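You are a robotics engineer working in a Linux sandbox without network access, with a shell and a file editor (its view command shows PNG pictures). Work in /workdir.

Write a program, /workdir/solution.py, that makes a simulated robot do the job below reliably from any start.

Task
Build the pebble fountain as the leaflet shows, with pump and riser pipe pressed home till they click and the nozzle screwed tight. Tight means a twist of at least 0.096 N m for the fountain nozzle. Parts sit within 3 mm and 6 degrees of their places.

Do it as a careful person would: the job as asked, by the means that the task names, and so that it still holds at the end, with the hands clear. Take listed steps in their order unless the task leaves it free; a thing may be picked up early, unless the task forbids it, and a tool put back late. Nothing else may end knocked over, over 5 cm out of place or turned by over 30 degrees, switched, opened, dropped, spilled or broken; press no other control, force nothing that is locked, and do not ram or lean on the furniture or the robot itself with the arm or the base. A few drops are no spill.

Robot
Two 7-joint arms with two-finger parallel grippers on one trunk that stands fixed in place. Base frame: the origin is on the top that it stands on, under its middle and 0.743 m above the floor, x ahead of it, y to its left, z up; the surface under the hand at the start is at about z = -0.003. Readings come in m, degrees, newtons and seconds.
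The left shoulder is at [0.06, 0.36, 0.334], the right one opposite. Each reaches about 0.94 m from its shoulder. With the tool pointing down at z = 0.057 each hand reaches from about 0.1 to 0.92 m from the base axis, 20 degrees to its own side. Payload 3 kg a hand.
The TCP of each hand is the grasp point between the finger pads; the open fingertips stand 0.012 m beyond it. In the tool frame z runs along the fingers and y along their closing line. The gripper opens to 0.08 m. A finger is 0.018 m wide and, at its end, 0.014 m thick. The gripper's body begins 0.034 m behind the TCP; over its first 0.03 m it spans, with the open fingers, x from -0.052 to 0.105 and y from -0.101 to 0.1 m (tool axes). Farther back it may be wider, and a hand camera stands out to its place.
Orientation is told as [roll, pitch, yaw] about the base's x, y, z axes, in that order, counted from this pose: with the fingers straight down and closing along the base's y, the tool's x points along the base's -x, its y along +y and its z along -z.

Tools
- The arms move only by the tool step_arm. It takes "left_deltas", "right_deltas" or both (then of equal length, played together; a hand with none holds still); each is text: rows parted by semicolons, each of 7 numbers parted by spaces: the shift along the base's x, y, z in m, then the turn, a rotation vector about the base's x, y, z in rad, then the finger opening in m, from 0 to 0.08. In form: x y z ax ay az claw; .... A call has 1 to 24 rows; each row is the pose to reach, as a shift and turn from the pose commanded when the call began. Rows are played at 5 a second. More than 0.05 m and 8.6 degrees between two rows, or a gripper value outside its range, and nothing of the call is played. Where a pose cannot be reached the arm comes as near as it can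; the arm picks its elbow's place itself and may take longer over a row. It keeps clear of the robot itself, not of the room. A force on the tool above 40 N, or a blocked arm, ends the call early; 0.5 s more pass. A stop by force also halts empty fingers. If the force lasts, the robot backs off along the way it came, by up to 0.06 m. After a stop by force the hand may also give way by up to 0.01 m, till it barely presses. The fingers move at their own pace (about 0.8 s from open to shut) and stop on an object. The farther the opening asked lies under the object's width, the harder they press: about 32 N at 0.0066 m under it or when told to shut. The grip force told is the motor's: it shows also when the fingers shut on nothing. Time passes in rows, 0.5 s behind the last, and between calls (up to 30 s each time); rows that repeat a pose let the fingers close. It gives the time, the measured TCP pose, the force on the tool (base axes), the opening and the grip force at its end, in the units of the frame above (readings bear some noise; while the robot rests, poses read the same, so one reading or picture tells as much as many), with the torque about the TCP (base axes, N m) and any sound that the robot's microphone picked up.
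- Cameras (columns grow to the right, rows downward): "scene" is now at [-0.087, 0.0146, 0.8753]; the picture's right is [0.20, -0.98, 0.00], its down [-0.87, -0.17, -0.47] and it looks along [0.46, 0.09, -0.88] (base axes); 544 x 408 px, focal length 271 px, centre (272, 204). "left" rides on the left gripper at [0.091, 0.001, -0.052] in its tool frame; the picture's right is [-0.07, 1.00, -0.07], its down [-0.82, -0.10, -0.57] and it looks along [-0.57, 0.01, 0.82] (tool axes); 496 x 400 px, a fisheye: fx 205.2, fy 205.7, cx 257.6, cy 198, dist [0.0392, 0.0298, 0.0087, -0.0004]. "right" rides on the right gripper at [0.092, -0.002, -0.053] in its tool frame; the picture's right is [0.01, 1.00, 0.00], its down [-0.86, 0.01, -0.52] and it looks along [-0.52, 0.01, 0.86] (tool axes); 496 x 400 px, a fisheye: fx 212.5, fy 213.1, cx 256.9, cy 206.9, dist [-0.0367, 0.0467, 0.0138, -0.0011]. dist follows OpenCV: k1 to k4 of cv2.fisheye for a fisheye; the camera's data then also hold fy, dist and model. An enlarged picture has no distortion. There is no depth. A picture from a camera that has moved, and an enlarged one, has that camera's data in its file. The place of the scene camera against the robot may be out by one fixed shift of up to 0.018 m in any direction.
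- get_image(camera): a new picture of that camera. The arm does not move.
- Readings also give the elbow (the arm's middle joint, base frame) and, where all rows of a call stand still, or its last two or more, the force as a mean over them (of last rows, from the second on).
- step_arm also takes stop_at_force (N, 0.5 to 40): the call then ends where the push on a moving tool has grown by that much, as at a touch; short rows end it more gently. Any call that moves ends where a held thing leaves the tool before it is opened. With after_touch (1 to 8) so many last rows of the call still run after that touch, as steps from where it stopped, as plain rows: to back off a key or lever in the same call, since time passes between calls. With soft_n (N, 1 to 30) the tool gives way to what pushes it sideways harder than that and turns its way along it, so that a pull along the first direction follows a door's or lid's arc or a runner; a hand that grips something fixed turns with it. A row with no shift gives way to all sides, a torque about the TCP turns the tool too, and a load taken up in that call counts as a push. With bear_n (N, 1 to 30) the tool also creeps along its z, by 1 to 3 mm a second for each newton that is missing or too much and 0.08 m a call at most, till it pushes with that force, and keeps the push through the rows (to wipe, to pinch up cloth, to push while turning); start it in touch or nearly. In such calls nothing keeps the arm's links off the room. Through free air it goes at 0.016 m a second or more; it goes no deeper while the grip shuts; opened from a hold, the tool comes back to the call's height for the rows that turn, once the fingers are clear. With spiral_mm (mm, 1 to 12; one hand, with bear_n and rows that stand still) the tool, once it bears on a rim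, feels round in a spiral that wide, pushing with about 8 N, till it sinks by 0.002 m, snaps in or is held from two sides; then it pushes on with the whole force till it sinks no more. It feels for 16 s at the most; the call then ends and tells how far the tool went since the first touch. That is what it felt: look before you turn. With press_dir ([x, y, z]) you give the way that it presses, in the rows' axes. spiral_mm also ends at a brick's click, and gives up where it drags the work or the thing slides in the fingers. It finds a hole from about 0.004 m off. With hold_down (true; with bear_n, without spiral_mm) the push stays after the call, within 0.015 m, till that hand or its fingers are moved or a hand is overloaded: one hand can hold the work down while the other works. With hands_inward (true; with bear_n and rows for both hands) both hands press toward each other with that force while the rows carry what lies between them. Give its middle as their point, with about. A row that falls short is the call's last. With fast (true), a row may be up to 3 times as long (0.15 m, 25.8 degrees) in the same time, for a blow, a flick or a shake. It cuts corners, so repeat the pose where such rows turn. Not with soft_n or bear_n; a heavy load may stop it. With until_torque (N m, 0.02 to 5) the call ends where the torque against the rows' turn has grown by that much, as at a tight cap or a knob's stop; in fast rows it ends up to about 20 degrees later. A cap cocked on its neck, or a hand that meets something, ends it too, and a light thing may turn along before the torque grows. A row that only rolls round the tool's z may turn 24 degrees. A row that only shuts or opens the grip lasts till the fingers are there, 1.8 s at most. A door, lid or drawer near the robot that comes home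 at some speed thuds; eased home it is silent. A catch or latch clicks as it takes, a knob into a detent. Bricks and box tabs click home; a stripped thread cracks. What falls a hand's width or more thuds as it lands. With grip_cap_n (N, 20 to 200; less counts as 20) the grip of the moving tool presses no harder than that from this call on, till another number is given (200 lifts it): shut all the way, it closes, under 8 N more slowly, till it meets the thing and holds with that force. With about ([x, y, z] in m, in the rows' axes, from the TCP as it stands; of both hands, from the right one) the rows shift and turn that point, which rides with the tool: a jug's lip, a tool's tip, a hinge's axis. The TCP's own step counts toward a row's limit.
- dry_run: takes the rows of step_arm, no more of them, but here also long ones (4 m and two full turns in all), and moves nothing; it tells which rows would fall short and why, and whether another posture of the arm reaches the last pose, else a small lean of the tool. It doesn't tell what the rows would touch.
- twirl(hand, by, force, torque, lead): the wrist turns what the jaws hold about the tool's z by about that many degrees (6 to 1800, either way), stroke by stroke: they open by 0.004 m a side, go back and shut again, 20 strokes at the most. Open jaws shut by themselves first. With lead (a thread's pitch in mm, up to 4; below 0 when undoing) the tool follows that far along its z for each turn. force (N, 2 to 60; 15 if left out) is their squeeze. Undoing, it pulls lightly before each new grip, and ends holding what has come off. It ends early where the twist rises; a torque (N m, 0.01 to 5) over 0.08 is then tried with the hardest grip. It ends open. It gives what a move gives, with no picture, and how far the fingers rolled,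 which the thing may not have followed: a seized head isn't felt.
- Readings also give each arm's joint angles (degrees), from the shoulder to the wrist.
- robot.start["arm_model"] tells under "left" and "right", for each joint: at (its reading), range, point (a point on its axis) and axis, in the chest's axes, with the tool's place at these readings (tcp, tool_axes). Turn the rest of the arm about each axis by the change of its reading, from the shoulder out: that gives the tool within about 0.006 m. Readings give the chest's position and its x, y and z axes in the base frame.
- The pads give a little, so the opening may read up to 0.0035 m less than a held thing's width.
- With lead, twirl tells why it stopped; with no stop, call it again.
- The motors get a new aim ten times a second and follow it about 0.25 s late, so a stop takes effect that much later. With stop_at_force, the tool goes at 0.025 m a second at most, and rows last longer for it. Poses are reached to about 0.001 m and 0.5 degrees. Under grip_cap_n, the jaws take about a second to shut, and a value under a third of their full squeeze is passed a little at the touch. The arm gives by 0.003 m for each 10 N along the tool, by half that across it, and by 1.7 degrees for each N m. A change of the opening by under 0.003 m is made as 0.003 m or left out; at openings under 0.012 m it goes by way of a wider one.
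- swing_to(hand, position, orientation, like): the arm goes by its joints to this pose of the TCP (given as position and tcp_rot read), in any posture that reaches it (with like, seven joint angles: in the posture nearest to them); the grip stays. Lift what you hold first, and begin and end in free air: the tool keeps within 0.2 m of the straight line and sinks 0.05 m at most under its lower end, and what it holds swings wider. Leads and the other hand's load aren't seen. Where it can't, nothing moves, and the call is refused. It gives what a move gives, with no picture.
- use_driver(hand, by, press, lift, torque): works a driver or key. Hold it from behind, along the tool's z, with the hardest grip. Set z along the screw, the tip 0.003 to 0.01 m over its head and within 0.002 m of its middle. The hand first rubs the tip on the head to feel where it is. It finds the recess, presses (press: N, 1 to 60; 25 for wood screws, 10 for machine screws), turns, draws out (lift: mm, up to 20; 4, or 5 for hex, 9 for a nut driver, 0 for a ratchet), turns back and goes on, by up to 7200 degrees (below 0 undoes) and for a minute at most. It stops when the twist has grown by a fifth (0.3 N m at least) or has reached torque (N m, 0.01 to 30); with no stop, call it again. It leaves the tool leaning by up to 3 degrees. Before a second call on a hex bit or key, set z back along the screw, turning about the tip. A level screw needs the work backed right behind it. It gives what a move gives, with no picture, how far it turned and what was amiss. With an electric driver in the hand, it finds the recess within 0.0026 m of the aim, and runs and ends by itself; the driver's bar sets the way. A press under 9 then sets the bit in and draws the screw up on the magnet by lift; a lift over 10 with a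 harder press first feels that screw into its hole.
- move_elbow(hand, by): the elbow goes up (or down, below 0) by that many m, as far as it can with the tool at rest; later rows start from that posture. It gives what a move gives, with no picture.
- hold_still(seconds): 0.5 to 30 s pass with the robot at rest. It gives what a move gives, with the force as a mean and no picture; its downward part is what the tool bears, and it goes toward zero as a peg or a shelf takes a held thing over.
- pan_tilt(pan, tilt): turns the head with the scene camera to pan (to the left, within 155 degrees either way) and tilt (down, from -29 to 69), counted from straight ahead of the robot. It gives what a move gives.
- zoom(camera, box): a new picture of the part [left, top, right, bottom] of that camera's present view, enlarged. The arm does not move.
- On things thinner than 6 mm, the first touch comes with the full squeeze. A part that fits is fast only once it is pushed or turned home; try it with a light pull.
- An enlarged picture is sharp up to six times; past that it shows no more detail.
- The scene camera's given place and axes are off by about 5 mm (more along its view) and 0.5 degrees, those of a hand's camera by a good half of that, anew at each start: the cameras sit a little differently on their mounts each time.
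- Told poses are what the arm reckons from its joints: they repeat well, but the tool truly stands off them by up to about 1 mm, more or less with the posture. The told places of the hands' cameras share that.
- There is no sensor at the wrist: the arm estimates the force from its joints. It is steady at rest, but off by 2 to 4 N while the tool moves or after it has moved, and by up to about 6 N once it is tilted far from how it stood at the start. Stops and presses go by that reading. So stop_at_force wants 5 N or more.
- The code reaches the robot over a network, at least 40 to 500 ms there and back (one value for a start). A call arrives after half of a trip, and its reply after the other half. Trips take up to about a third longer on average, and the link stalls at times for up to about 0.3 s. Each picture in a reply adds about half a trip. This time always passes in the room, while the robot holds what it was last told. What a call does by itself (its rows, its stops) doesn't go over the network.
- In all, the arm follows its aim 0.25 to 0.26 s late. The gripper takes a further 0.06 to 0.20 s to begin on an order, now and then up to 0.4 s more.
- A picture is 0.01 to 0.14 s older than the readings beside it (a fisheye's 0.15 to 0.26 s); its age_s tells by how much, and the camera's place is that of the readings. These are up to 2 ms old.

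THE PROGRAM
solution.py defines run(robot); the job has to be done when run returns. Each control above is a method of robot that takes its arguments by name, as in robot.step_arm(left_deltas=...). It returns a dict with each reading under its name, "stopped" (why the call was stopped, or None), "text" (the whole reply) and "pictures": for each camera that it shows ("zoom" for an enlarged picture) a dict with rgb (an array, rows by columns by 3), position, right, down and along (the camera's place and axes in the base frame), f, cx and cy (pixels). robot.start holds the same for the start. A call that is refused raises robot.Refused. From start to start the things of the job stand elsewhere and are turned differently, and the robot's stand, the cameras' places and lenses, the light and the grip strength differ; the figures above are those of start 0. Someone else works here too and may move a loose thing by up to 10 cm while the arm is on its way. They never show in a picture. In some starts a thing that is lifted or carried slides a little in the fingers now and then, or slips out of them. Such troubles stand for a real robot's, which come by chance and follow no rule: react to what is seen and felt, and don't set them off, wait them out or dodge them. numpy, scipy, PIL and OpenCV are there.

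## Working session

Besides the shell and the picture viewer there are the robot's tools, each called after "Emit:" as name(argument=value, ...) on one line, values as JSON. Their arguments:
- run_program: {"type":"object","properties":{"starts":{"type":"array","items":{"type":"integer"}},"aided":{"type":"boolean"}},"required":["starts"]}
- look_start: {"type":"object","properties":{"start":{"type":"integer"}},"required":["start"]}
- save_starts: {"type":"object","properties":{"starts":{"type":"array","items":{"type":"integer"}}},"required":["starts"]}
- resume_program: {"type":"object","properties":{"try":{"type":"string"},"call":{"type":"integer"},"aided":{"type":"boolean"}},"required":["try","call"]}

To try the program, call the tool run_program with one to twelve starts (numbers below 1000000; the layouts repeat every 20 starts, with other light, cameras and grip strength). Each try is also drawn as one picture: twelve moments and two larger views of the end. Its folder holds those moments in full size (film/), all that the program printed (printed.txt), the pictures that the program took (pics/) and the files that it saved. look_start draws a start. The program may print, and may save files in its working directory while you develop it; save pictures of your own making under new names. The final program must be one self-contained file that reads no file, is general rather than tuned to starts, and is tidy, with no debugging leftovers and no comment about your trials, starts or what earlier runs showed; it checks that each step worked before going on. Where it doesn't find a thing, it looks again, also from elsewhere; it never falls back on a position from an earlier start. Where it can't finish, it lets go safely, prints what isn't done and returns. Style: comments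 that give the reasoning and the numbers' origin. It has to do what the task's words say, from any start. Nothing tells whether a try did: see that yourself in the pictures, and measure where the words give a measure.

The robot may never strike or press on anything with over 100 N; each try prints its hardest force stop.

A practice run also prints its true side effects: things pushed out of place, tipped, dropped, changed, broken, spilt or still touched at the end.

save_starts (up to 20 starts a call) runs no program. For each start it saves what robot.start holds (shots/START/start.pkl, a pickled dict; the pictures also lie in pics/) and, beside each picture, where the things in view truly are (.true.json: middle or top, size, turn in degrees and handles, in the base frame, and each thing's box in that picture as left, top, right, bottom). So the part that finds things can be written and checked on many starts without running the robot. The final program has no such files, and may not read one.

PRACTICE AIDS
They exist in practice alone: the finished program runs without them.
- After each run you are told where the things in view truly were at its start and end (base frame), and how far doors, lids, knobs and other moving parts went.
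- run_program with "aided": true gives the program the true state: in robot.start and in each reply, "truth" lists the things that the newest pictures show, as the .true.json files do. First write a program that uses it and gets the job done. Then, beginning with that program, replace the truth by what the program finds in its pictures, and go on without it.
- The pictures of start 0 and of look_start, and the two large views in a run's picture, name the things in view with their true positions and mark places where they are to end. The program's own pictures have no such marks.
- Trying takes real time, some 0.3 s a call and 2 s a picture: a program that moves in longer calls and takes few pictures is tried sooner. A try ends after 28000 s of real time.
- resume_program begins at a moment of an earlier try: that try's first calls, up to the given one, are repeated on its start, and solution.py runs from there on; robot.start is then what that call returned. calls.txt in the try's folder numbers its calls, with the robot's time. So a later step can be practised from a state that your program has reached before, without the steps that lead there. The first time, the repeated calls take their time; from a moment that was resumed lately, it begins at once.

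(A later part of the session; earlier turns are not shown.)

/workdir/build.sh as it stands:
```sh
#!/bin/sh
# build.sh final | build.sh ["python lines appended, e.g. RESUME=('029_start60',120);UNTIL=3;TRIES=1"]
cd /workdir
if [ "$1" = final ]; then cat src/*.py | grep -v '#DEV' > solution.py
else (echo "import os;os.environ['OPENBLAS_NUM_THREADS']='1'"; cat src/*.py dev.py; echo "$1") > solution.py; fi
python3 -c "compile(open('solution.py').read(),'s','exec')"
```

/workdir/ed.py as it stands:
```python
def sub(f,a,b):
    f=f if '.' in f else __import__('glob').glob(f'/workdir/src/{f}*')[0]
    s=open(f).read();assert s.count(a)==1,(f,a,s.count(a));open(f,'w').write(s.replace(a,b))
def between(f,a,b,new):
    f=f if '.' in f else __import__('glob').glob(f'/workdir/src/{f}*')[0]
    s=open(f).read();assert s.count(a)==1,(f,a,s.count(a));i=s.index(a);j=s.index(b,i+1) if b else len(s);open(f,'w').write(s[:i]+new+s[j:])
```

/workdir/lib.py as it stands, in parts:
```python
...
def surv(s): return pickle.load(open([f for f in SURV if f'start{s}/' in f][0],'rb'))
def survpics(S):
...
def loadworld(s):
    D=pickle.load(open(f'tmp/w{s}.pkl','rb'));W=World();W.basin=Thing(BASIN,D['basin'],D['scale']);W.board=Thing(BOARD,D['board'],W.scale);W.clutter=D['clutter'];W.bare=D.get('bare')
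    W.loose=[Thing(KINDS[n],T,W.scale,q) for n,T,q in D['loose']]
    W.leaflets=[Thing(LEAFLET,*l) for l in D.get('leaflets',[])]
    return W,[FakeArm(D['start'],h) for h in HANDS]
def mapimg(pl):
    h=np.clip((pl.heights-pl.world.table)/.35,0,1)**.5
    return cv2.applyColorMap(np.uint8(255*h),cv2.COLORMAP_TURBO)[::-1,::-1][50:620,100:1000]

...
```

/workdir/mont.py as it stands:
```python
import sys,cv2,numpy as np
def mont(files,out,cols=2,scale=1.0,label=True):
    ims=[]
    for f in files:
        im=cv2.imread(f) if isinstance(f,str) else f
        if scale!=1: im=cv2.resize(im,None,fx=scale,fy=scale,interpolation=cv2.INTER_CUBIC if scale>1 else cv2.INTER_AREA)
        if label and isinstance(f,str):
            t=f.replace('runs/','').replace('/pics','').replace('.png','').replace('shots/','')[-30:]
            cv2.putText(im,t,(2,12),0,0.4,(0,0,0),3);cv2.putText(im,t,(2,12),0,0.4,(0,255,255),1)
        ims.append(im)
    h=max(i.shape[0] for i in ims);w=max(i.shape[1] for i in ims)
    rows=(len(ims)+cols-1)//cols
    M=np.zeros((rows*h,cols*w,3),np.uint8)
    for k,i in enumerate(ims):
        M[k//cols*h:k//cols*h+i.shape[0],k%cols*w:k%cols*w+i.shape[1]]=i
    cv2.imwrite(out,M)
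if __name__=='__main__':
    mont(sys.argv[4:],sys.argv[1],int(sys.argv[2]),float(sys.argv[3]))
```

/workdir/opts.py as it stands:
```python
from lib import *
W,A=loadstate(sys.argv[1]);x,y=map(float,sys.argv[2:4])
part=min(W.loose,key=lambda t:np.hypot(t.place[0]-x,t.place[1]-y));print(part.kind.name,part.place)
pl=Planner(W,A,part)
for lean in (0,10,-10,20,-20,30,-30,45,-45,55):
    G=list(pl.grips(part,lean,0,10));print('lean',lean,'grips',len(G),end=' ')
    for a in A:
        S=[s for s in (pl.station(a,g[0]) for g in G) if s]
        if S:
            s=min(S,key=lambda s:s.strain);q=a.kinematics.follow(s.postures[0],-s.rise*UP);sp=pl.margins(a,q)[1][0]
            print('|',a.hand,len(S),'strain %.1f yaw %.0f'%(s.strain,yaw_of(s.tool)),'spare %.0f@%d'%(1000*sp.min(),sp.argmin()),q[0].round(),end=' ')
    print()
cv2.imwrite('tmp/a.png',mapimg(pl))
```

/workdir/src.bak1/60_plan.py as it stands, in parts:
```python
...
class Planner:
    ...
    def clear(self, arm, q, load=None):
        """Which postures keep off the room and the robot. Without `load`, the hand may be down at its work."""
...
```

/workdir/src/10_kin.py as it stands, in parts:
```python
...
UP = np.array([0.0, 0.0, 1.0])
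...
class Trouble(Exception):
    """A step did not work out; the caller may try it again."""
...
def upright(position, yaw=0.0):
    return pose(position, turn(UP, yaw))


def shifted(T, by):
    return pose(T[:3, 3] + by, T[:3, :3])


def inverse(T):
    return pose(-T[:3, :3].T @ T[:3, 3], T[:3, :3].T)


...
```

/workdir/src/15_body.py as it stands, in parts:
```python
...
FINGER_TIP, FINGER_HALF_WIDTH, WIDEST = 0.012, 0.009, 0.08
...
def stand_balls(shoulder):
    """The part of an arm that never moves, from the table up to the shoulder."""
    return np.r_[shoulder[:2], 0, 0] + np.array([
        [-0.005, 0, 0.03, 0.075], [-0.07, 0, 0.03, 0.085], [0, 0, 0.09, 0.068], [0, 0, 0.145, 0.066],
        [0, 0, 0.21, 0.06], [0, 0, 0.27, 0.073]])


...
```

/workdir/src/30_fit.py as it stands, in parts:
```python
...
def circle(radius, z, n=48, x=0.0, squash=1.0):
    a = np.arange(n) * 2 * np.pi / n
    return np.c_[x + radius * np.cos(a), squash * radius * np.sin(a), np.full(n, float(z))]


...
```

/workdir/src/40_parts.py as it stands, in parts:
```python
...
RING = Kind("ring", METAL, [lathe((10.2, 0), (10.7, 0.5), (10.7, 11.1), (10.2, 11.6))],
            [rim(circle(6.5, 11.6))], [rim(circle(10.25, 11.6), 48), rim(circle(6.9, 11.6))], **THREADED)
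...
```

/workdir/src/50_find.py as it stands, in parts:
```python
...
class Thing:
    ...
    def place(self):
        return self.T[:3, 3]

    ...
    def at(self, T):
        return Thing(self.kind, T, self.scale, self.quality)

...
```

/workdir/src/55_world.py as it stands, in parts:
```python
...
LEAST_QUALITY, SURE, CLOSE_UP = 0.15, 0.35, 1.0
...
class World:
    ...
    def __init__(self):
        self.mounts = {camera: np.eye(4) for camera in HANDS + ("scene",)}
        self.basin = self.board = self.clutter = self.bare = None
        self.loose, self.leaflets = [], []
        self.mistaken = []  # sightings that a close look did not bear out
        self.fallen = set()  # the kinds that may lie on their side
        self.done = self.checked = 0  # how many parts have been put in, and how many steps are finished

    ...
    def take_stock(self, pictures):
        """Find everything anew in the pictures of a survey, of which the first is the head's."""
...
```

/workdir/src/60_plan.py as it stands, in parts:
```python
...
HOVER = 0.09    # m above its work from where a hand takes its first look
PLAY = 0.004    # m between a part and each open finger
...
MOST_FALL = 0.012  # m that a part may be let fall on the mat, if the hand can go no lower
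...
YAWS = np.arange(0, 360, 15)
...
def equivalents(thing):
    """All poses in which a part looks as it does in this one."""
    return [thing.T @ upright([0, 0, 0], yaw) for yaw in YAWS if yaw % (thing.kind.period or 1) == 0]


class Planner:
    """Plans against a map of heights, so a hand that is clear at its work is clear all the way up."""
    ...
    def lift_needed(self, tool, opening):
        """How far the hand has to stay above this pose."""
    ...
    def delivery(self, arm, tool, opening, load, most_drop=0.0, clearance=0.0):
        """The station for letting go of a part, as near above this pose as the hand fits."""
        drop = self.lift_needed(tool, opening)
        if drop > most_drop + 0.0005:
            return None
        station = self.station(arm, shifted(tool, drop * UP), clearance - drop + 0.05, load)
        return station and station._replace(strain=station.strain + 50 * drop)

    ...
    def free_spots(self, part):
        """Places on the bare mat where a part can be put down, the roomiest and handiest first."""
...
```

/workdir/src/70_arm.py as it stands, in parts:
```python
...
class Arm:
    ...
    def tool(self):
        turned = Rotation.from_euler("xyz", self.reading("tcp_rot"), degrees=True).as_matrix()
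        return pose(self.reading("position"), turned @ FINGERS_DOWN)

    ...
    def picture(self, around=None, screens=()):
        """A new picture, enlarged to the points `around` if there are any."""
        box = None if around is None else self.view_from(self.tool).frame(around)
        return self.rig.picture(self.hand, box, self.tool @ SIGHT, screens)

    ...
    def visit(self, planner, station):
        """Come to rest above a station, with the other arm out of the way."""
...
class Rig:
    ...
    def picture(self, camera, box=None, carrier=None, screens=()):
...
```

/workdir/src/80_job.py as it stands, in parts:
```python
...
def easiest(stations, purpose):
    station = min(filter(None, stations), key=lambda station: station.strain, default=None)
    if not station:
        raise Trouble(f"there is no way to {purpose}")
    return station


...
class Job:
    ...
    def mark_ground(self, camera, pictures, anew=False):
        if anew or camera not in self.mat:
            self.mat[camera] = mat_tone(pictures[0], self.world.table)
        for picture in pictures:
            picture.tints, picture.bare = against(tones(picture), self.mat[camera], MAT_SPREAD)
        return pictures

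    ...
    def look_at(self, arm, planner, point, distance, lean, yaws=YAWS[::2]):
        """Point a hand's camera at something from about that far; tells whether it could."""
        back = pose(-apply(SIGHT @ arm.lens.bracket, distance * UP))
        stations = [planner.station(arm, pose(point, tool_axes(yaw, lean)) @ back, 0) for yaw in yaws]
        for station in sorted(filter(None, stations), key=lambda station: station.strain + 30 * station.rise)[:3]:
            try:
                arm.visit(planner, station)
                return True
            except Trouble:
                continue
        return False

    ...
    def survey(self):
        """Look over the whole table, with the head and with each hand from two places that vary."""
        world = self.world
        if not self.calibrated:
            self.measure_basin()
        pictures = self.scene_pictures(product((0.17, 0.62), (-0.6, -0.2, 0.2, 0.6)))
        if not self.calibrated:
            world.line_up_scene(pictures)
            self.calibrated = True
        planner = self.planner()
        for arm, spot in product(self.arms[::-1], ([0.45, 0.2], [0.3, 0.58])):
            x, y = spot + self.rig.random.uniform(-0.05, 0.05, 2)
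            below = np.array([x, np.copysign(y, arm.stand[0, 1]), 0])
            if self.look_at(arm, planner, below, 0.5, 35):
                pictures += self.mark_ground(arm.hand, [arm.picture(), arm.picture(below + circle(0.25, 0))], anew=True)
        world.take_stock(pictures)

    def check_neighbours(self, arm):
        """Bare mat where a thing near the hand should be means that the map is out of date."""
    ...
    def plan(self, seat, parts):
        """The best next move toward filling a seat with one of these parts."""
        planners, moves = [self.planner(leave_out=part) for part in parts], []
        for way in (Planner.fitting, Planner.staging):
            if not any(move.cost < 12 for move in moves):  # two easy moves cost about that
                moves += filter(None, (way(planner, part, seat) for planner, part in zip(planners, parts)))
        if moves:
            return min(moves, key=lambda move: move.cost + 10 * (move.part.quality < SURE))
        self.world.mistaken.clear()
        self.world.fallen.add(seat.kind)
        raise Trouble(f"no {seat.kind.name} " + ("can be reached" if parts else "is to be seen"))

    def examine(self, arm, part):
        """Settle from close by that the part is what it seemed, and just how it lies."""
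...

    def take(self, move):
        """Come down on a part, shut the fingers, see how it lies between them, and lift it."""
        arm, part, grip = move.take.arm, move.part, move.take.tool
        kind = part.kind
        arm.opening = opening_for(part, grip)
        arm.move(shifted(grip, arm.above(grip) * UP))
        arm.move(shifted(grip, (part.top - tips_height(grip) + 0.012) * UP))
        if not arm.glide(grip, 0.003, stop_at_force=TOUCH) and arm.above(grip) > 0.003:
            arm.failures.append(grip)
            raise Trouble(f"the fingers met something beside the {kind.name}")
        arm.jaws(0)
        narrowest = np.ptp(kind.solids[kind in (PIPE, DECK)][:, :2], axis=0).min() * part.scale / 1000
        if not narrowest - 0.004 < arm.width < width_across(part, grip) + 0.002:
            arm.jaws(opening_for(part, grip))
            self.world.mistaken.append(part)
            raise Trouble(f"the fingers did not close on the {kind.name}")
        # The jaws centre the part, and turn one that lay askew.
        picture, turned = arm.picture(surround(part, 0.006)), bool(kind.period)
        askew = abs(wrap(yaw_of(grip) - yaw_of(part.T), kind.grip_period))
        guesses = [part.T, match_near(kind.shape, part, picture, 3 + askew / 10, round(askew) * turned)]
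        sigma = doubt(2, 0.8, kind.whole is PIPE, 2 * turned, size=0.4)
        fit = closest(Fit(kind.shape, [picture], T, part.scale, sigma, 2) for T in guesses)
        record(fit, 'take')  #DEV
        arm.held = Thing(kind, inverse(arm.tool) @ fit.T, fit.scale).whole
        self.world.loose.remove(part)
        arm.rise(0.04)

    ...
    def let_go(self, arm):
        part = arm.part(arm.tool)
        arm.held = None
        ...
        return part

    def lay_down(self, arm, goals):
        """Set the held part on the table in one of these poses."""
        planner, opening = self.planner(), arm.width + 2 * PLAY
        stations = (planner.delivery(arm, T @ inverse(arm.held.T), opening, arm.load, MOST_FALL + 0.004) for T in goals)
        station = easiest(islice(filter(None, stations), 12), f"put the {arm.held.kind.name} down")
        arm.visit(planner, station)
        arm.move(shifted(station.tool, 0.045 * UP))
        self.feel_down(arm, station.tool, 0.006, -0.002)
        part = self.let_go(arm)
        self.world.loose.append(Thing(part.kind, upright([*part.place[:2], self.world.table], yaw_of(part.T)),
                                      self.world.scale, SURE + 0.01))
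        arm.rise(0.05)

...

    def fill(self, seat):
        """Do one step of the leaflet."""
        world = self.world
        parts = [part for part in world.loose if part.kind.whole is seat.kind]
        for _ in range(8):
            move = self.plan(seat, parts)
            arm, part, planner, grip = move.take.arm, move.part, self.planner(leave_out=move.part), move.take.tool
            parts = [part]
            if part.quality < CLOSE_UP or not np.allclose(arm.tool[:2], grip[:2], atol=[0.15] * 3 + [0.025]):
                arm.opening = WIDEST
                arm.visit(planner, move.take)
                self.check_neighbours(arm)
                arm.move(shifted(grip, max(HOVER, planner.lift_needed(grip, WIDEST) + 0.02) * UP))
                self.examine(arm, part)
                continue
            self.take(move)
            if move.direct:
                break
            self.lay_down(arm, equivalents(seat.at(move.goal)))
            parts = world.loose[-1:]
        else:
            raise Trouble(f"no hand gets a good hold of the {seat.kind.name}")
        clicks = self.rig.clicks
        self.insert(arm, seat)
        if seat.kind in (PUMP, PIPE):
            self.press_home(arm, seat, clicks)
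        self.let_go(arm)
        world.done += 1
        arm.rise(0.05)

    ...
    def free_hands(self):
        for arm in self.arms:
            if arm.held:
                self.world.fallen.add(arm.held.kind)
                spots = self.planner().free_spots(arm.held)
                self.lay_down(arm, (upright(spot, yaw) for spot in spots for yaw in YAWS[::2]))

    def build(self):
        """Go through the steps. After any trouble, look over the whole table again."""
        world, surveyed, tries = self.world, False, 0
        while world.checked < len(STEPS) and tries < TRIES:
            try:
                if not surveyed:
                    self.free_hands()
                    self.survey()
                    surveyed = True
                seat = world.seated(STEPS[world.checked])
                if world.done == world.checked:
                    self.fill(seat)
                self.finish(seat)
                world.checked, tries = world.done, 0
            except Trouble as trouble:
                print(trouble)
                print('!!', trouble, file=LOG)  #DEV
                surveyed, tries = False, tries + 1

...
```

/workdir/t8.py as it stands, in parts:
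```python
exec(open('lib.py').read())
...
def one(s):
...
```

```bash
cd /workdir && cat > tmp/e.py <<'E'
from ed import *
sub('15','[0, 0, 0.09, 0.068]','[0.006, 0, 0.09, 0.063]')
sub('80','''    def take(self, move):
        """Come down on a part, shut the fingers, see how it lies between them, and lift it."""
        arm, part, grip = move.take.arm, move.part, move.take.tool
''','''    def take(self, arm, part, grip):
        """Come down on a part, shut the fingers, see how it lies between them, and lift it."""
''')
between('80','    def lay_down(self','        arm.visit(planner, station)\n        arm.move(shifted(station.tool, 0.045','''    def lay_down(self, arm, wanted=()):
        """Set the held part on the table: in one of the wanted poses, or else wherever there is room."""
        planner, opening, load = self.planner(), arm.width + 2 * PLAY, arm.load

        def stations(goals):
            found = (planner.delivery(arm, T @ inverse(arm.held.T), opening, load, MOST_FALL + 0.004) for T in goals)
            return list(islice(filter(None, found), 12))

        anywhere = (upright(spot, yaw) for spot in planner.free_spots(arm.held) for yaw in YAWS[::2])
        station = easiest(stations(wanted) or stations(anywhere), f"put the {arm.held.kind.name} down")
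''')
between('80','    def fill(self, seat):','        clicks = self.rig.clicks','''    def fetch(self, seat):
        """Get a part for the seat into a hand that can fit it; returns that arm."""
        parts = [part for part in self.world.loose if part.kind.whole is seat.kind]
        for _ in range(8):
            move = self.plan(seat, parts)
            arm, part, planner, grip = move.take.arm, move.part, self.planner(leave_out=move.part), move.take.tool
            parts, expected = [part], copy(part)
            if part.quality < CLOSE_UP or not np.allclose(arm.tool[:2], grip[:2], atol=[0.15] * 3 + [0.025]):
                arm.opening = WIDEST
                arm.visit(planner, move.take)
                self.check_neighbours(arm)
                arm.move(shifted(grip, max(HOVER, planner.lift_needed(grip, WIDEST) + 0.02) * UP))
                self.examine(arm, part)
            # A plan holds if it was made after a close look, which this one bears out.
            if expected.quality == CLOSE_UP and np.allclose(part.T, expected.T, atol=[0.05] * 3 + [0.005]):
                self.take(arm, part, part.T @ inverse(expected.T) @ grip)
                if move.direct:
                    return arm
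                self.lay_down(arm, equivalents(seat.at(move.goal)))
                parts = self.world.loose[-1:]
        raise Trouble(f"no hand gets a good hold of the {seat.kind.name}")

    def fill(self, seat):
        """Put in the part of one step."""
        arm = self.fetch(seat)
''')
sub('80','''        self.let_go(arm)
        world.done += 1''','''        self.let_go(arm)
        self.world.done += 1''')
sub('80','''                spots = self.planner().free_spots(arm.held)
                self.lay_down(arm, (upright(spot, yaw) for spot in spots for yaw in YAWS[::2]))''','''                self.lay_down(arm)''')
E
./py tmp/e.py; ./build.sh "TRIES=4"; ./py t8.py
```

```text
40 9s l0:5 l0:6 r0:5 l0:4 l45:7 l45:7 l45:5 l45:6 l45:4 r20:7 l20:6 l20:7 r45:5 r45:7 l45:4 l45:5 l45:5 l45:5 l45:4
41 16s r0:6 r0:4 r0:6 l0:5 l45:8 r45:7 l45:7 Sl0:20 l45:4 l45:5 l45:6 Sl20:18 l45:4 Sl20:22 l45:4 l45:5 l45:5 l45:5 l45:4
42 16s l0:5 Sl10:21 Sr45:26 l0:4 l45:8 r45:8 l45:5 r45:9 l45:4 r45:4 l45:5 l45:4 l45:4 l45:5 r45:5 l20:8 l45:11 r45:5 r45:5
43 10s l0:5 r0:5 r0:6 l0:5 r45:7 Sr0:13 l45:6 r45:6 r45:5 r45:7 r45:4 r45:5 r45:4 l20:6 r45:4 r45:4 r45:4 r30:5 r45:5
45 10s r0:5 Sr0:11 Sr45:18 l0:4 l45:7 l45:8 l45:10 r45:5 l45:4 r45:5 l45:4 l45:6 l45:4 l45:5 l45:4 r45:6 l45:5 r15:6 l45:5
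46 9s r0:5 r0:5 r0:5 l0:4 l45:7 r45:7 l45:5 r45:5 l45:4 r45:5 l45:4 r45:5 l45:4 l20:5 l45:4 l45:5 l45:5 l45:6 r45:5
44 22s r0:9 r0:14 Sr20:19 l0:11 r45:9 r45:7 l45:5 r45:7 l20:10 l45:6 l45:5 l45:10 XXring Sl20:21 l45:4 l45:5 r20:15 l30:5 r15:8
48 10s r0:5 l0:5 Sr20:17 l0:4 l45:7 r45:8 l45:5 Sr10:16 l45:4 r45:7 l45:5 r45:7 l45:5 r45:6 l45:4 l45:5 l45:4 l45:5 r45:5
47 16s Sl10:17 l0:5 r0:5 l0:4 l45:7 Sl10:22 l45:5 Sl0:14 l45:4 l45:5 l20:6 Sl10:22 l20:6 r45:7 l45:4 r45:5 r45:5 l45:5 r45:5
49 11s r0:5 r0:6 Sl0:10 l0:4 l45:7 r45:7 l45:6 Sl0:11 l45:5 Sr10:15 l45:4 l45:7 r45:5 l45:6 l45:5 r45:6 l45:5 r45:4 r45:6
52 15s l0:6 Sl10:14 Sl45:23 l0:6 l45:8 Sl10:36 l45:5 r45:5 l45:4 Sl20:20 l45:5 l45:5 r45:5 l45:5 l45:4 l45:6 l45:5 l45:6 l45:5
53 13s r0:6 r0:13 Sl20:18 l0:5 l45:9 l45:9 l45:6 Sl30:25 l45:4 Sl0:16 r45:12 r45:5 l20:5 r45:5 l45:4 r45:6 l45:4 r45:6 l15:6
54 14s Sr30:18 r0:4 r0:10 l0:4 l45:7 Sl20:37 l45:5 r45:6 l45:5 l45:6 l45:4 l45:6 r20:8 r20:6 Sl20:14 r45:6 l45:5 l45:5 r45:5
55 12s Sr10:17 l0:10 l0:5 r0:4 r45:7 r45:10 r45:5 r45:5 r45:6 r45:8 r45:4 r45:5 l20:7 r45:6 r45:4 r45:6 r45:4 r45:5 r45:4
57 9s r0:4 l0:5 l0:5 l0:4 l45:7 l45:7 l45:7 r45:7 l45:5 l45:5 l45:6 l45:4 l20:5 l45:6 l20:6 r45:4 l45:5 r45:6 l45:5
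56 15s r0:5 l0:4 l0:5 l0:5 r45:8 Sl0:19 l45:5 Sr10:26 l45:5 r45:6 l45:4 r45:6 r45:4 r45:6 r45:5 r30:7 r45:5 r45:5 r45:5
58 13s r0:5 r0:5 l0:5 l0:4 l45:7 r45:8 l45:6 Sl45:29 l45:4 l45:6 l20:6 r45:6 r45:11 r45:6 l45:4 r15:7 l45:6 r45:5 l45:4
59 15s r0:4 r0:4 Sr20:13 l0:4 l45:7 l45:16 l45:5 r45:5 l45:4 r20:8 l45:4 l45:4 l45:5 Sl20:18 r0:6 r45:6 l45:4 r45:5 l45:5
```

```bash
cd /workdir && cat > tmp/x.py <<'E'
from lib import *
W,A=loadworld(44)
print([(t.place.round(3).tolist(),round(float(t.quality),2)) for t in W.loose if t.kind is RING],W.board.place)
S=surv(44);print([t['centre'] for t in S['truth'] if 'ring' in t['name']])
P=survpics(S)
mont([cv2.resize(mapimg(Planner(W,A)).copy(),None,fx=.8,fy=.8),cv2.resize(P[0].rgb[:,:,::-1],None,fx=1.15,fy=1.15)],'tmp/a.png',2)
E
./py tmp/x.py
```

```text
[([0.344, 0.43, 0.004], 0.69), ([0.459, 0.279, -0.006], 0.66), ([0.513, 0.428, -0.006], 0.64), ([0.32, 0.511, -0.006], 0.61)] [ 0.38  0.34 -0.01]
[[0.459, 0.278, 0.0], [0.513, 0.427, 0.0], [0.317, 0.509, 0.0], [0.344, 0.434, 0.009]]
```

View /workdir/tmp/a.png

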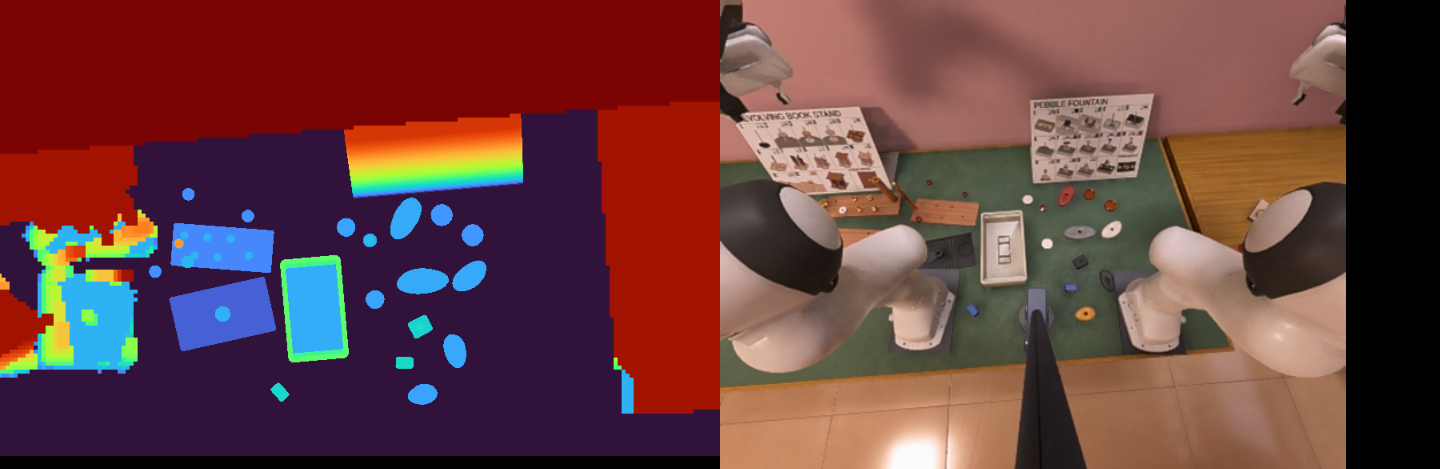

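```bash
cd /workdir && sed -i 's/^W,A=loadstate(sys.argv\[1\]);/W,A=loadstate(sys.argv[1]) if "\/" in sys.argv[1] else loadworld(int(sys.argv[1]));W.loose=[t for t in W.loose if t.kind is not PIPE];/' opts.py && ./py opts.py 44 .32 .51; cat > tmp/x.py <<'E'
from lib import *
S=surv(44);P=[p for p in survpics(S) if p.camera=='left']
mont([p.rgb[:,:,::-1] for p in P[::2]],'tmp/a.png',2,1.2)
E
./py tmp/x.py
```

```text
ring [ 0.32  0.51 -0.01]
lean 0 grips 0 
lean 10 grips 1 
lean -10 grips 3 
lean 20 grips 3 
lean -20 grips 4 
lean 30 grips 4 
lean -30 grips 6 | left 2 strain 7.7 yaw -120 spare 33@5 [-107.  -60.  130.  159.  149.   24.  -52.] 
lean 45 grips 7 | left 3 strain 7.2 yaw 70 spare 36@6 [-128.  -40.  128.  158. -136.   19.   36.] 
lean -45 grips 0 
lean 55 grips 0 
```

View /workdir/tmp/a.png

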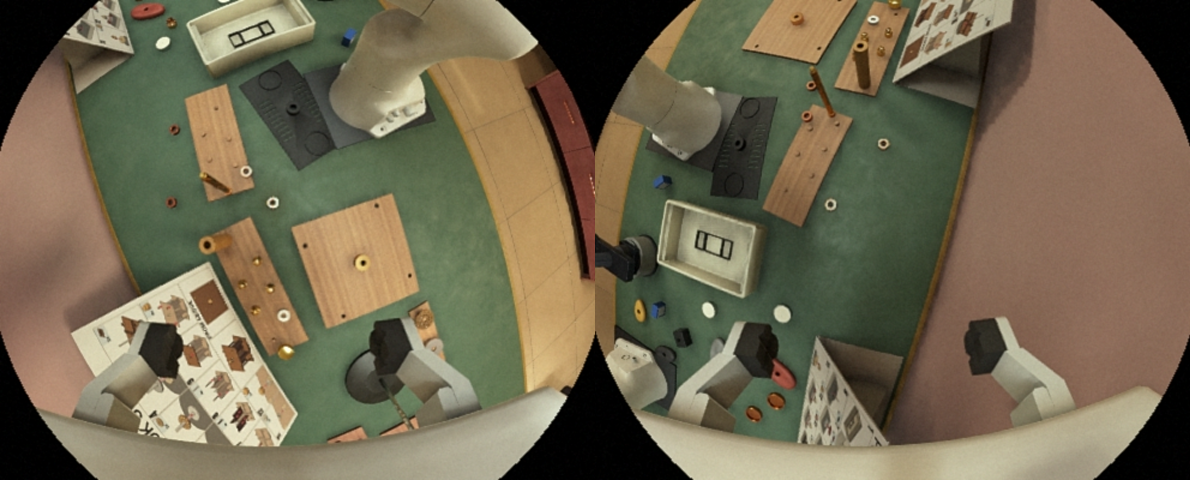

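```bash
cd /workdir && cat > tmp/e.py <<'E'
from ed import *
between('80','        for arm, spot in product(self.arms[::-1]','        world.take_stock(pictures)','''        for spot in sorted([(0.3, -0.58), (0.45, -0.2), (0.45, 0.2), (0.3, 0.58)] + 2 * world.hemmed_in, key=last):
            arm = self.arms[int(spot[1] < 0)]
            below = np.r_[spot + self.rig.random.uniform(-0.05, 0.05, 2), 0]
            if self.look_at(arm, planner, below, 0.5, 35):
                views = [arm.picture(), arm.picture(below + circle(0.25, 0))]
                pictures += self.mark_ground(arm.hand, views, anew=True)
''')
sub('80','''        self.world.mistaken.clear()
''','''        self.world.mistaken, self.world.hemmed_in = [], [part.place[:2] for part in parts[:1]]
''')
sub('55','''        self.fallen = set()''','''        self.hemmed_in = []  # places of parts that seem out of reach, where more views may clear the map
        self.fallen = set()''')
E
./py tmp/e.py; grep -n "first" src/10_kin.py; sed -n '1,40p' src/10_kin.py
```

```text
32:def first(row):
from collections import namedtuple
from copy import copy
from functools import lru_cache
from itertools import combinations, islice, product

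import cv2
import numpy as np
from scipy import ndimage, optimize
from scipy.spatial import cKDTree
from scipy.spatial.transform import Rotation

UP = np.array([0.0, 0.0, 1.0])
FINGERS_DOWN = np.diag([-1.0, 1.0, -1.0])
HANDS = ("left", "right")


class Trouble(Exception):
    """A step did not work out; the caller may try it again."""


class Refusal(Trouble):
    """The robot would not do a call."""


# ---------------------------------------------------------------- geometry

def unit(v):
    v = np.asarray(v, float)
    return v / np.maximum(np.linalg.norm(v, axis=-1, keepdims=True), 1e-12)


def first(row):
    return row[0]


def wrap(angle, period=360.0):
    return (angle + period / 2) % period - period / 2


def turn(axis, degrees):
```

```bash
cd /workdir && cat > tmp/e.py <<'E'
from ed import *
sub('80','''        for spot in sorted([(0.3, -0.58), (0.45, -0.2), (0.45, 0.2), (0.3, 0.58)] + 2 * world.hemmed_in, key=last):
''','''        for spot in [(0.45, -0.2), (0.3, -0.58), (0.45, 0.2), (0.3, 0.58)] + 2 * world.hemmed_in:
''')
sub('80','''                world.checked, tries = world.done, 0''','''                world.checked, world.hemmed_in, tries = world.done, [], 0''')
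E
./py tmp/e.py; ./build.sh "TRIES=4"
```

```text
(no output)
```

Emit:
run_program(starts=[84,91,72,93,77,78])

```text
start 84: the program ran to its end; ended at 130 s after 76 calls; force stops 0; side effects: none; picture: runs/043_start84/film.png
truly, at the start (base frame, m): fountain basin middle [0.227, 0.113, 0.025], turned 5.0 degrees; filter cartridge middle [0.021, 0.199, 0.01], turned 131.0 degrees; filter cartridge middle [0.093, -0.111, 0.01], turned 179.0 degrees; fountain deck middle [0.21, 0.339, 0.004], turned -77.0 degrees; candle cup middle [0.46, -0.204, 0.0], turned -47.0 degrees; tea light middle [0.25, -0.037, 0.002], turned -12.0 degrees; candle cup middle [0.41, -0.281, 0.0], turned 4.0 degrees; tea light middle [0.43, 0.034, 0.002], turned -91.0 degrees; grey pebble middle [0.297, -0.156, 0.003], turned -87.0 degrees; red pebble middle [0.45, -0.113, 0.003], turned 151.0 degrees; white pebble middle [0.307, -0.273, 0.002], turned -51.0 degrees; spacer ring middle [0.458, 0.279, 0.0], turned -49.0 degrees; black pebble middle [0.122, -0.237, 0.002], turned 14.0 degrees; spacer ring middle [0.513, 0.427, 0.0], turned -62.0 degrees; yellow pebble middle [0.014, -0.155, 0.002], turned -79.0 degrees; fountain pump middle [0.182, -0.15, 0.013], turned 118.0 degrees
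truly, at the end (base frame, m): fountain basin middle [0.227, 0.113, 0.025], turned 5.0 degrees; filter cartridge middle [0.021, 0.199, 0.01], turned 131.0 degrees; filter cartridge middle [0.093, -0.111, 0.01], turned 179.0 degrees; fountain deck middle [0.21, 0.339, 0.004], turned -77.0 degrees; candle cup middle [0.46, -0.204, 0.0], turned -47.0 degrees; tea light middle [0.25, -0.037, 0.002], turned -12.0 degrees; candle cup middle [0.41, -0.281, 0.0], turned 4.0 degrees; tea light middle [0.43, 0.034, 0.002], turned -91.0 degrees; grey pebble middle [0.297, -0.156, 0.003], turned -87.0 degrees; spacer ring middle [0.317, 0.509, 0.0], turned 162.0 degrees; red pebble middle [0.45, -0.113, 0.003], turned 151.0 degrees; spacer ring middle [0.343, 0.434, 0.009], turned -46.0 degrees; white pebble middle [0.307, -0.273, 0.002], turned -51.0 degrees; spacer ring middle [0.458, 0.279, 0.0], turned -49.0 degrees; black pebble middle [0.122, -0.237, 0.002], turned 14.0 degrees; spacer ring middle [0.513, 0.427, 0.0], turned -62.0 degrees
the views of the basin do not agree
the views of the basin do not agree
the views of the basin do not agree
the views of the basin do not agree
Not done: pump, filter, filter, pipe, deck, grey pebble, ring, red pebble, ring, white pebble, ring, black pebble, ring, yellow pebble, nozzle, cup, cup, tea light, tea light
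steps 0 calls 76 real 80 cpu 10 MB 187

start 91: the program ran to its end; ended at 546 s after 326 calls; force stops 1, the hardest at 40 N; side effects: none; picture: runs/043_start91/film.png
truly, at the start (base frame, m): fountain basin middle [0.314, 0.058, 0.024], turned -92.0 degrees; filter cartridge middle [0.45, -0.109, 0.009], turned 92.0 degrees; filter cartridge middle [0.187, -0.029, 0.009], turned -93.0 degrees; fountain deck middle [0.281, 0.336, 0.002], turned -89.0 degrees; candle cup middle [0.172, -0.26, -0.001], turned 153.0 degrees; tea light middle [0.461, 0.192, 0.0], turned -29.0 degrees; candle cup middle [0.474, -0.259, -0.001], turned 142.0 degrees; tea light middle [0.442, -0.339, 0.0], turned 160.0 degrees; grey pebble middle [0.328, -0.257, 0.001], turned -84.0 degrees; spacer ring middle [0.571, 0.408, -0.002], turned -141.0 degrees; red pebble middle [0.199, -0.145, 0.001], turned -92.0 degrees; spacer ring middle [0.517, 0.153, -0.002], turned -147.0 degrees; white pebble middle [0.362, -0.161, 0.001], turned -92.0 degrees; spacer ring middle [0.076, 0.241, -0.002], turned 141.0 degrees; black pebble middle [0.226, -0.428, 0.001], turned 147.0 degrees; spacer ring middle [0.638, 0.145, -0.002], turned -122.0 degrees
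truly, at the end (base frame, m): fountain basin middle [0.314, 0.058, 0.024], turned -92.0 degrees; filter cartridge middle [0.315, 0.097, 0.019], turned 87.0 degrees; filter cartridge middle [0.313, 0.02, 0.019], turned 88.0 degrees; fountain deck middle [0.281, 0.336, 0.002], turned -89.0 degrees; candle cup middle [0.172, -0.26, -0.001], turned 153.0 degrees; tea light middle [0.461, 0.192, 0.0], turned -29.0 degrees; candle cup middle [0.474, -0.259, -0.001], turned 142.0 degrees; tea light middle [0.442, -0.339, 0.0], turned 160.0 degrees; grey pebble middle [0.328, -0.257, 0.001], turned -84.0 degrees; spacer ring middle [0.571, 0.408, -0.002], turned -141.0 degrees; red pebble middle [0.199, -0.145, 0.001], turned -92.0 degrees; spacer ring middle [0.517, 0.153, -0.002], turned -147.0 degrees; white pebble middle [0.362, -0.161, 0.001], turned -92.0 degrees; spacer ring middle [0.076, 0.241, -0.002], turned 141.0 degrees; black pebble middle [0.226, -0.428, 0.001], turned 147.0 degrees; spacer ring middle [0.638, 0.145, -0.002], turned -122.0 degrees
the pipe is not where it seemed to be
no pipe is to be seen
no pipe can be reached
no pipe can be reached
Not done: pipe, deck, grey pebble, ring, red pebble, ring, white pebble, ring, black pebble, ring, yellow pebble, nozzle, cup, cup, tea light, tea light
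steps 3 calls 326 real 519 cpu 152 MB 496

start 72: the program ran to its end; ended at 535 s after 307 calls; force stops 0; side effects: none; picture: runs/043_start72/film.png
truly, at the start (base frame, m): fountain basin middle [0.325, 0.124, 0.031], turned -90.0 degrees; filter cartridge middle [0.497, 0.008, 0.017], turned -64.0 degrees; filter cartridge middle [0.086, 0.22, 0.017], turned -174.0 degrees; fountain deck middle [0.244, 0.393, 0.01], turned -88.0 degrees; candle cup middle [0.346, -0.172, 0.006], turned 19.0 degrees; tea light middle [0.542, 0.189, 0.008], turned -179.0 degrees; candle cup middle [0.452, -0.111, 0.006], turned 85.0 degrees; tea light middle [0.511, -0.218, 0.008], turned -5.0 degrees; grey pebble middle [0.144, 0.064, 0.009], turned 26.0 degrees; red pebble middle [0.435, -0.281, 0.009], turned -98.0 degrees; white pebble middle [0.561, -0.294, 0.008], turned 101.0 degrees; spacer ring middle [0.559, 0.291, 0.006], turned -30.0 degrees; black pebble middle [0.225, -0.231, 0.008], turned -3.0 degrees; spacer ring middle [0.35, 0.406, 0.016], turned 114.0 degrees; yellow pebble middle [0.232, -0.136, 0.008], turned -62.0 degrees; fountain pump middle [0.121, -0.052, 0.019], turned 0.0 degrees
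truly, at the end (base frame, m): fountain basin middle [0.303, 0.06, 0.031], turned -89.0 degrees; filter cartridge middle [0.302, 0.098, 0.026], turned -89.0 degrees; filter cartridge middle [0.068, 0.219, 0.01], turned -128.0 degrees; fountain deck middle [0.244, 0.393, 0.01], turned -88.0 degrees; candle cup middle [0.346, -0.172, 0.006], turned 19.0 degrees; tea light middle [0.542, 0.189, 0.008], turned -179.0 degrees; candle cup middle [0.452, -0.111, 0.006], turned 85.0 degrees; tea light middle [0.511, -0.218, 0.008], turned -5.0 degrees; grey pebble middle [0.144, 0.064, 0.009], turned 26.0 degrees; spacer ring middle [0.244, 0.548, 0.006], turned -141.0 degrees; red pebble middle [0.435, -0.281, 0.009], turned -98.0 degrees; spacer ring middle [0.211, 0.165, 0.006], turned -108.0 degrees; white pebble middle [0.561, -0.294, 0.008], turned 101.0 degrees; spacer ring middle [0.559, 0.291, 0.006], turned -30.0 degrees; black pebble middle [0.225, -0.231, 0.008], turned -3.0 degrees; spacer ring middle [0.35, 0.406, 0.016], turned 114.0 degrees
the views of the basin do not agree
the filter slipped out of the fingers
no filter can be reached
no filter can be reached
no filter can be reached
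Not done: filter, pipe, deck, grey pebble, ring, red pebble, ring, white pebble, ring, black pebble, ring, yellow pebble, nozzle, cup, cup, tea light, tea light
steps 2 calls 307 real 500 cpu 166 MB 536

start 93: the program ran to its end; ended at 508 s after 280 calls; force stops 0; side effects: none; picture: runs/043_start93/film.png
truly, at the start (base frame, m): fountain basin middle [0.337, 0.098, 0.027], turned -79.0 degrees; filter cartridge middle [0.14, 0.057, 0.012], turned -32.0 degrees; filter cartridge middle [0.223, 0.096, 0.012], turned 128.0 degrees; fountain deck middle [0.222, 0.373, 0.005], turned -85.0 degrees; candle cup middle [0.431, -0.154, 0.001], turned -94.0 degrees; tea light middle [0.486, 0.02, 0.003], turned 30.0 degrees; candle cup middle [0.455, -0.094, 0.001], turned -103.0 degrees; tea light middle [0.501, -0.279, 0.003], turned 105.0 degrees; grey pebble middle [0.169, -0.198, 0.004], turned 103.0 degrees; spacer ring middle [0.04, 0.227, 0.001], turned 7.0 degrees; red pebble middle [0.317, -0.095, 0.004], turned 8.0 degrees; spacer ring middle [0.462, 0.136, 0.001], turned 6.0 degrees; white pebble middle [0.386, -0.295, 0.003], turned 103.0 degrees; spacer ring middle [0.556, 0.337, 0.001], turned -141.0 degrees; black pebble middle [0.278, -0.191, 0.003], turned -105.0 degrees; spacer ring middle [0.636, 0.277, 0.001], turned 1.0 degrees
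truly, at the end (base frame, m): fountain basin middle [0.337, 0.097, 0.027], turned -79.0 degrees; filter cartridge middle [0.329, 0.135, 0.022], turned -79.0 degrees; filter cartridge middle [0.67, 0.193, 0.005], turned -94.0 degrees; fountain deck middle [0.222, 0.373, 0.005], turned -85.0 degrees; candle cup middle [0.431, -0.154, 0.001], turned -94.0 degrees; tea light middle [0.486, 0.02, 0.003], turned 30.0 degrees; candle cup middle [0.455, -0.094, 0.001], turned -103.0 degrees; tea light middle [0.501, -0.279, 0.003], turned 105.0 degrees; grey pebble middle [0.169, -0.198, 0.004], turned 103.0 degrees; spacer ring middle [0.04, 0.227, 0.001], turned 7.0 degrees; red pebble middle [0.317, -0.095, 0.004], turned 8.0 degrees; white pebble middle [0.386, -0.295, 0.003], turned 103.0 degrees; spacer ring middle [0.556, 0.337, 0.001], turned -141.0 degrees; black pebble middle [0.278, -0.191, 0.003], turned -105.0 degrees; spacer ring middle [0.636, 0.277, 0.001], turned 1.0 degrees; yellow pebble middle [0.333, -0.334, 0.003], turned 148.0 degrees
the filter slipped out of the fingers
no filter can be reached
no filter can be reached
no filter can be reached
Not done: filter, pipe, deck, grey pebble, ring, red pebble, ring, white pebble, ring, black pebble, ring, yellow pebble, nozzle, cup, cup, tea light, tea light
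steps 2 calls 280 real 476 cpu 140 MB 480

start 77: the program ran to its end; ended at 1496 s after 844 calls; force stops 0; side effects: none; picture: runs/043_start77/film.png
truly, at the start (base frame, m): fountain basin middle [0.443, 0.139, 0.031], turned 167.0 degrees; filter cartridge middle [0.251, -0.062, 0.016], turned 73.0 degrees; filter cartridge middle [0.312, -0.131, 0.016], turned 174.0 degrees; fountain deck middle [0.378, 0.431, 0.009], turned -85.0 degrees; candle cup middle [0.422, -0.272, 0.005], turned -176.0 degrees; tea light middle [0.145, -0.158, 0.007], turned -42.0 degrees; candle cup middle [0.387, -0.15, 0.005], turned 96.0 degrees; tea light middle [0.224, 0.102, 0.007], turned 176.0 degrees; grey pebble middle [0.142, -0.054, 0.008], turned -47.0 degrees; spacer ring middle [0.764, 0.284, 0.005], turned 63.0 degrees; red pebble middle [0.353, -0.243, 0.008], turned 78.0 degrees; spacer ring middle [0.77, 0.388, 0.005], turned 140.0 degrees; white pebble middle [0.234, -0.204, 0.007], turned 8.0 degrees; spacer ring middle [0.298, 0.272, 0.005], turned -23.0 degrees; black pebble middle [0.388, -0.043, 0.007], turned -113.0 degrees; spacer ring middle [0.567, 0.543, 0.005], turned 16.0 degrees
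truly, at the end (base frame, m): fountain basin middle [0.443, 0.139, 0.031], turned 167.0 degrees; fountain deck middle [0.443, 0.139, 0.063], turned 167.0 degrees; candle cup middle [0.353, 0.159, 0.063], turned -35.0 degrees; tea light middle [0.354, 0.159, 0.069], turned 66.0 degrees; candle cup middle [0.532, 0.119, 0.063], turned -170.0 degrees; tea light middle [0.532, 0.119, 0.069], turned -137.0 degrees; grey pebble middle [0.445, 0.139, 0.082], turned -13.0 degrees; spacer ring middle [0.443, 0.139, 0.156], turned -129.0 degrees; red pebble middle [0.444, 0.139, 0.112], turned 12.0 degrees; white pebble middle [0.443, 0.138, 0.141], turned -33.0 degrees; black pebble middle [0.442, 0.138, 0.17], turned 2.0 degrees; spacer ring middle [0.443, 0.139, 0.185], turned -117.0 degrees; yellow pebble middle [0.442, 0.139, 0.199], turned -22.0 degrees; fountain nozzle middle [0.443, 0.139, 0.22], turned -168.0 degrees
the cup slipped out of the fingers
The fountain is built.
steps 19 calls 844 real 1349 cpu 109 MB 443

start 78: the program ran to its end; ended at 919 s after 602 calls; force stops 0; side effects: none; picture: runs/043_start78/film.png
truly, at the start (base frame, m): fountain basin middle [0.369, 0.103, 0.021], turned -101.0 degrees; filter cartridge middle [0.235, 0.169, 0.007], turned -109.0 degrees; filter cartridge middle [0.252, -0.101, 0.007], turned 114.0 degrees; fountain deck middle [0.315, 0.423, 0.0], turned -104.0 degrees; candle cup middle [0.491, -0.023, -0.003], turned 159.0 degrees; tea light middle [0.449, -0.317, -0.002], turned -26.0 degrees; candle cup middle [0.19, 0.009, -0.003], turned -170.0 degrees; tea light middle [0.522, 0.17, -0.002], turned -65.0 degrees; grey pebble middle [0.327, -0.183, -0.001], turned 113.0 degrees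; spacer ring middle [0.627, 0.29, -0.004], turned 174.0 degrees; red pebble middle [0.091, -0.219, -0.001], turned -11.0 degrees; spacer ring middle [0.681, 0.454, -0.004], turned -147.0 degrees; white pebble middle [0.196, -0.301, -0.001], turned -179.0 degrees; black pebble middle [0.334, -0.343, -0.001], turned -83.0 degrees; spacer ring middle [0.5, 0.118, -0.004], turned 68.0 degrees; yellow pebble middle [0.491, -0.14, -0.002], turned 57.0 degrees
truly, at the end (base frame, m): fountain basin middle [0.369, 0.103, 0.021], turned -101.0 degrees; fountain deck middle [0.368, 0.103, 0.051], turned -101.0 degrees; candle cup middle [0.491, -0.023, -0.003], turned 159.0 degrees; tea light middle [0.449, -0.317, -0.002], turned -26.0 degrees; candle cup middle [0.19, 0.009, -0.003], turned -170.0 degrees; tea light middle [0.522, 0.17, -0.002], turned -65.0 degrees; grey pebble middle [0.369, 0.102, 0.069], turned -101.0 degrees; spacer ring middle [0.369, 0.103, 0.084], turned -167.0 degrees; red pebble middle [0.091, -0.219, -0.001], turned -11.0 degrees; spacer ring middle [0.681, 0.454, -0.004], turned -147.0 degrees; white pebble middle [0.196, -0.301, -0.001], turned -179.0 degrees; spacer ring middle [0.197, 0.356, -0.004], turned -117.0 degrees; black pebble middle [0.334, -0.343, -0.001], turned -83.0 degrees; spacer ring middle [0.5, 0.118, -0.004], turned 68.0 degrees; yellow pebble middle [0.491, -0.14, -0.002], turned 57.0 degrees; riser pipe middle [0.369, 0.103, 0.113], turned -150.0 degrees
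the pipe slipped out of the fingers
the left hand fell short: out of reach
the left hand fell short: out of reach
the left hand fell short: out of reach
the left hand fell short: out of reach
Not done: red pebble, ring, white pebble, ring, black pebble, ring, yellow pebble, nozzle, cup, cup, tea light, tea light
steps 7 calls 602 real 768 cpu 173 MB 459
```

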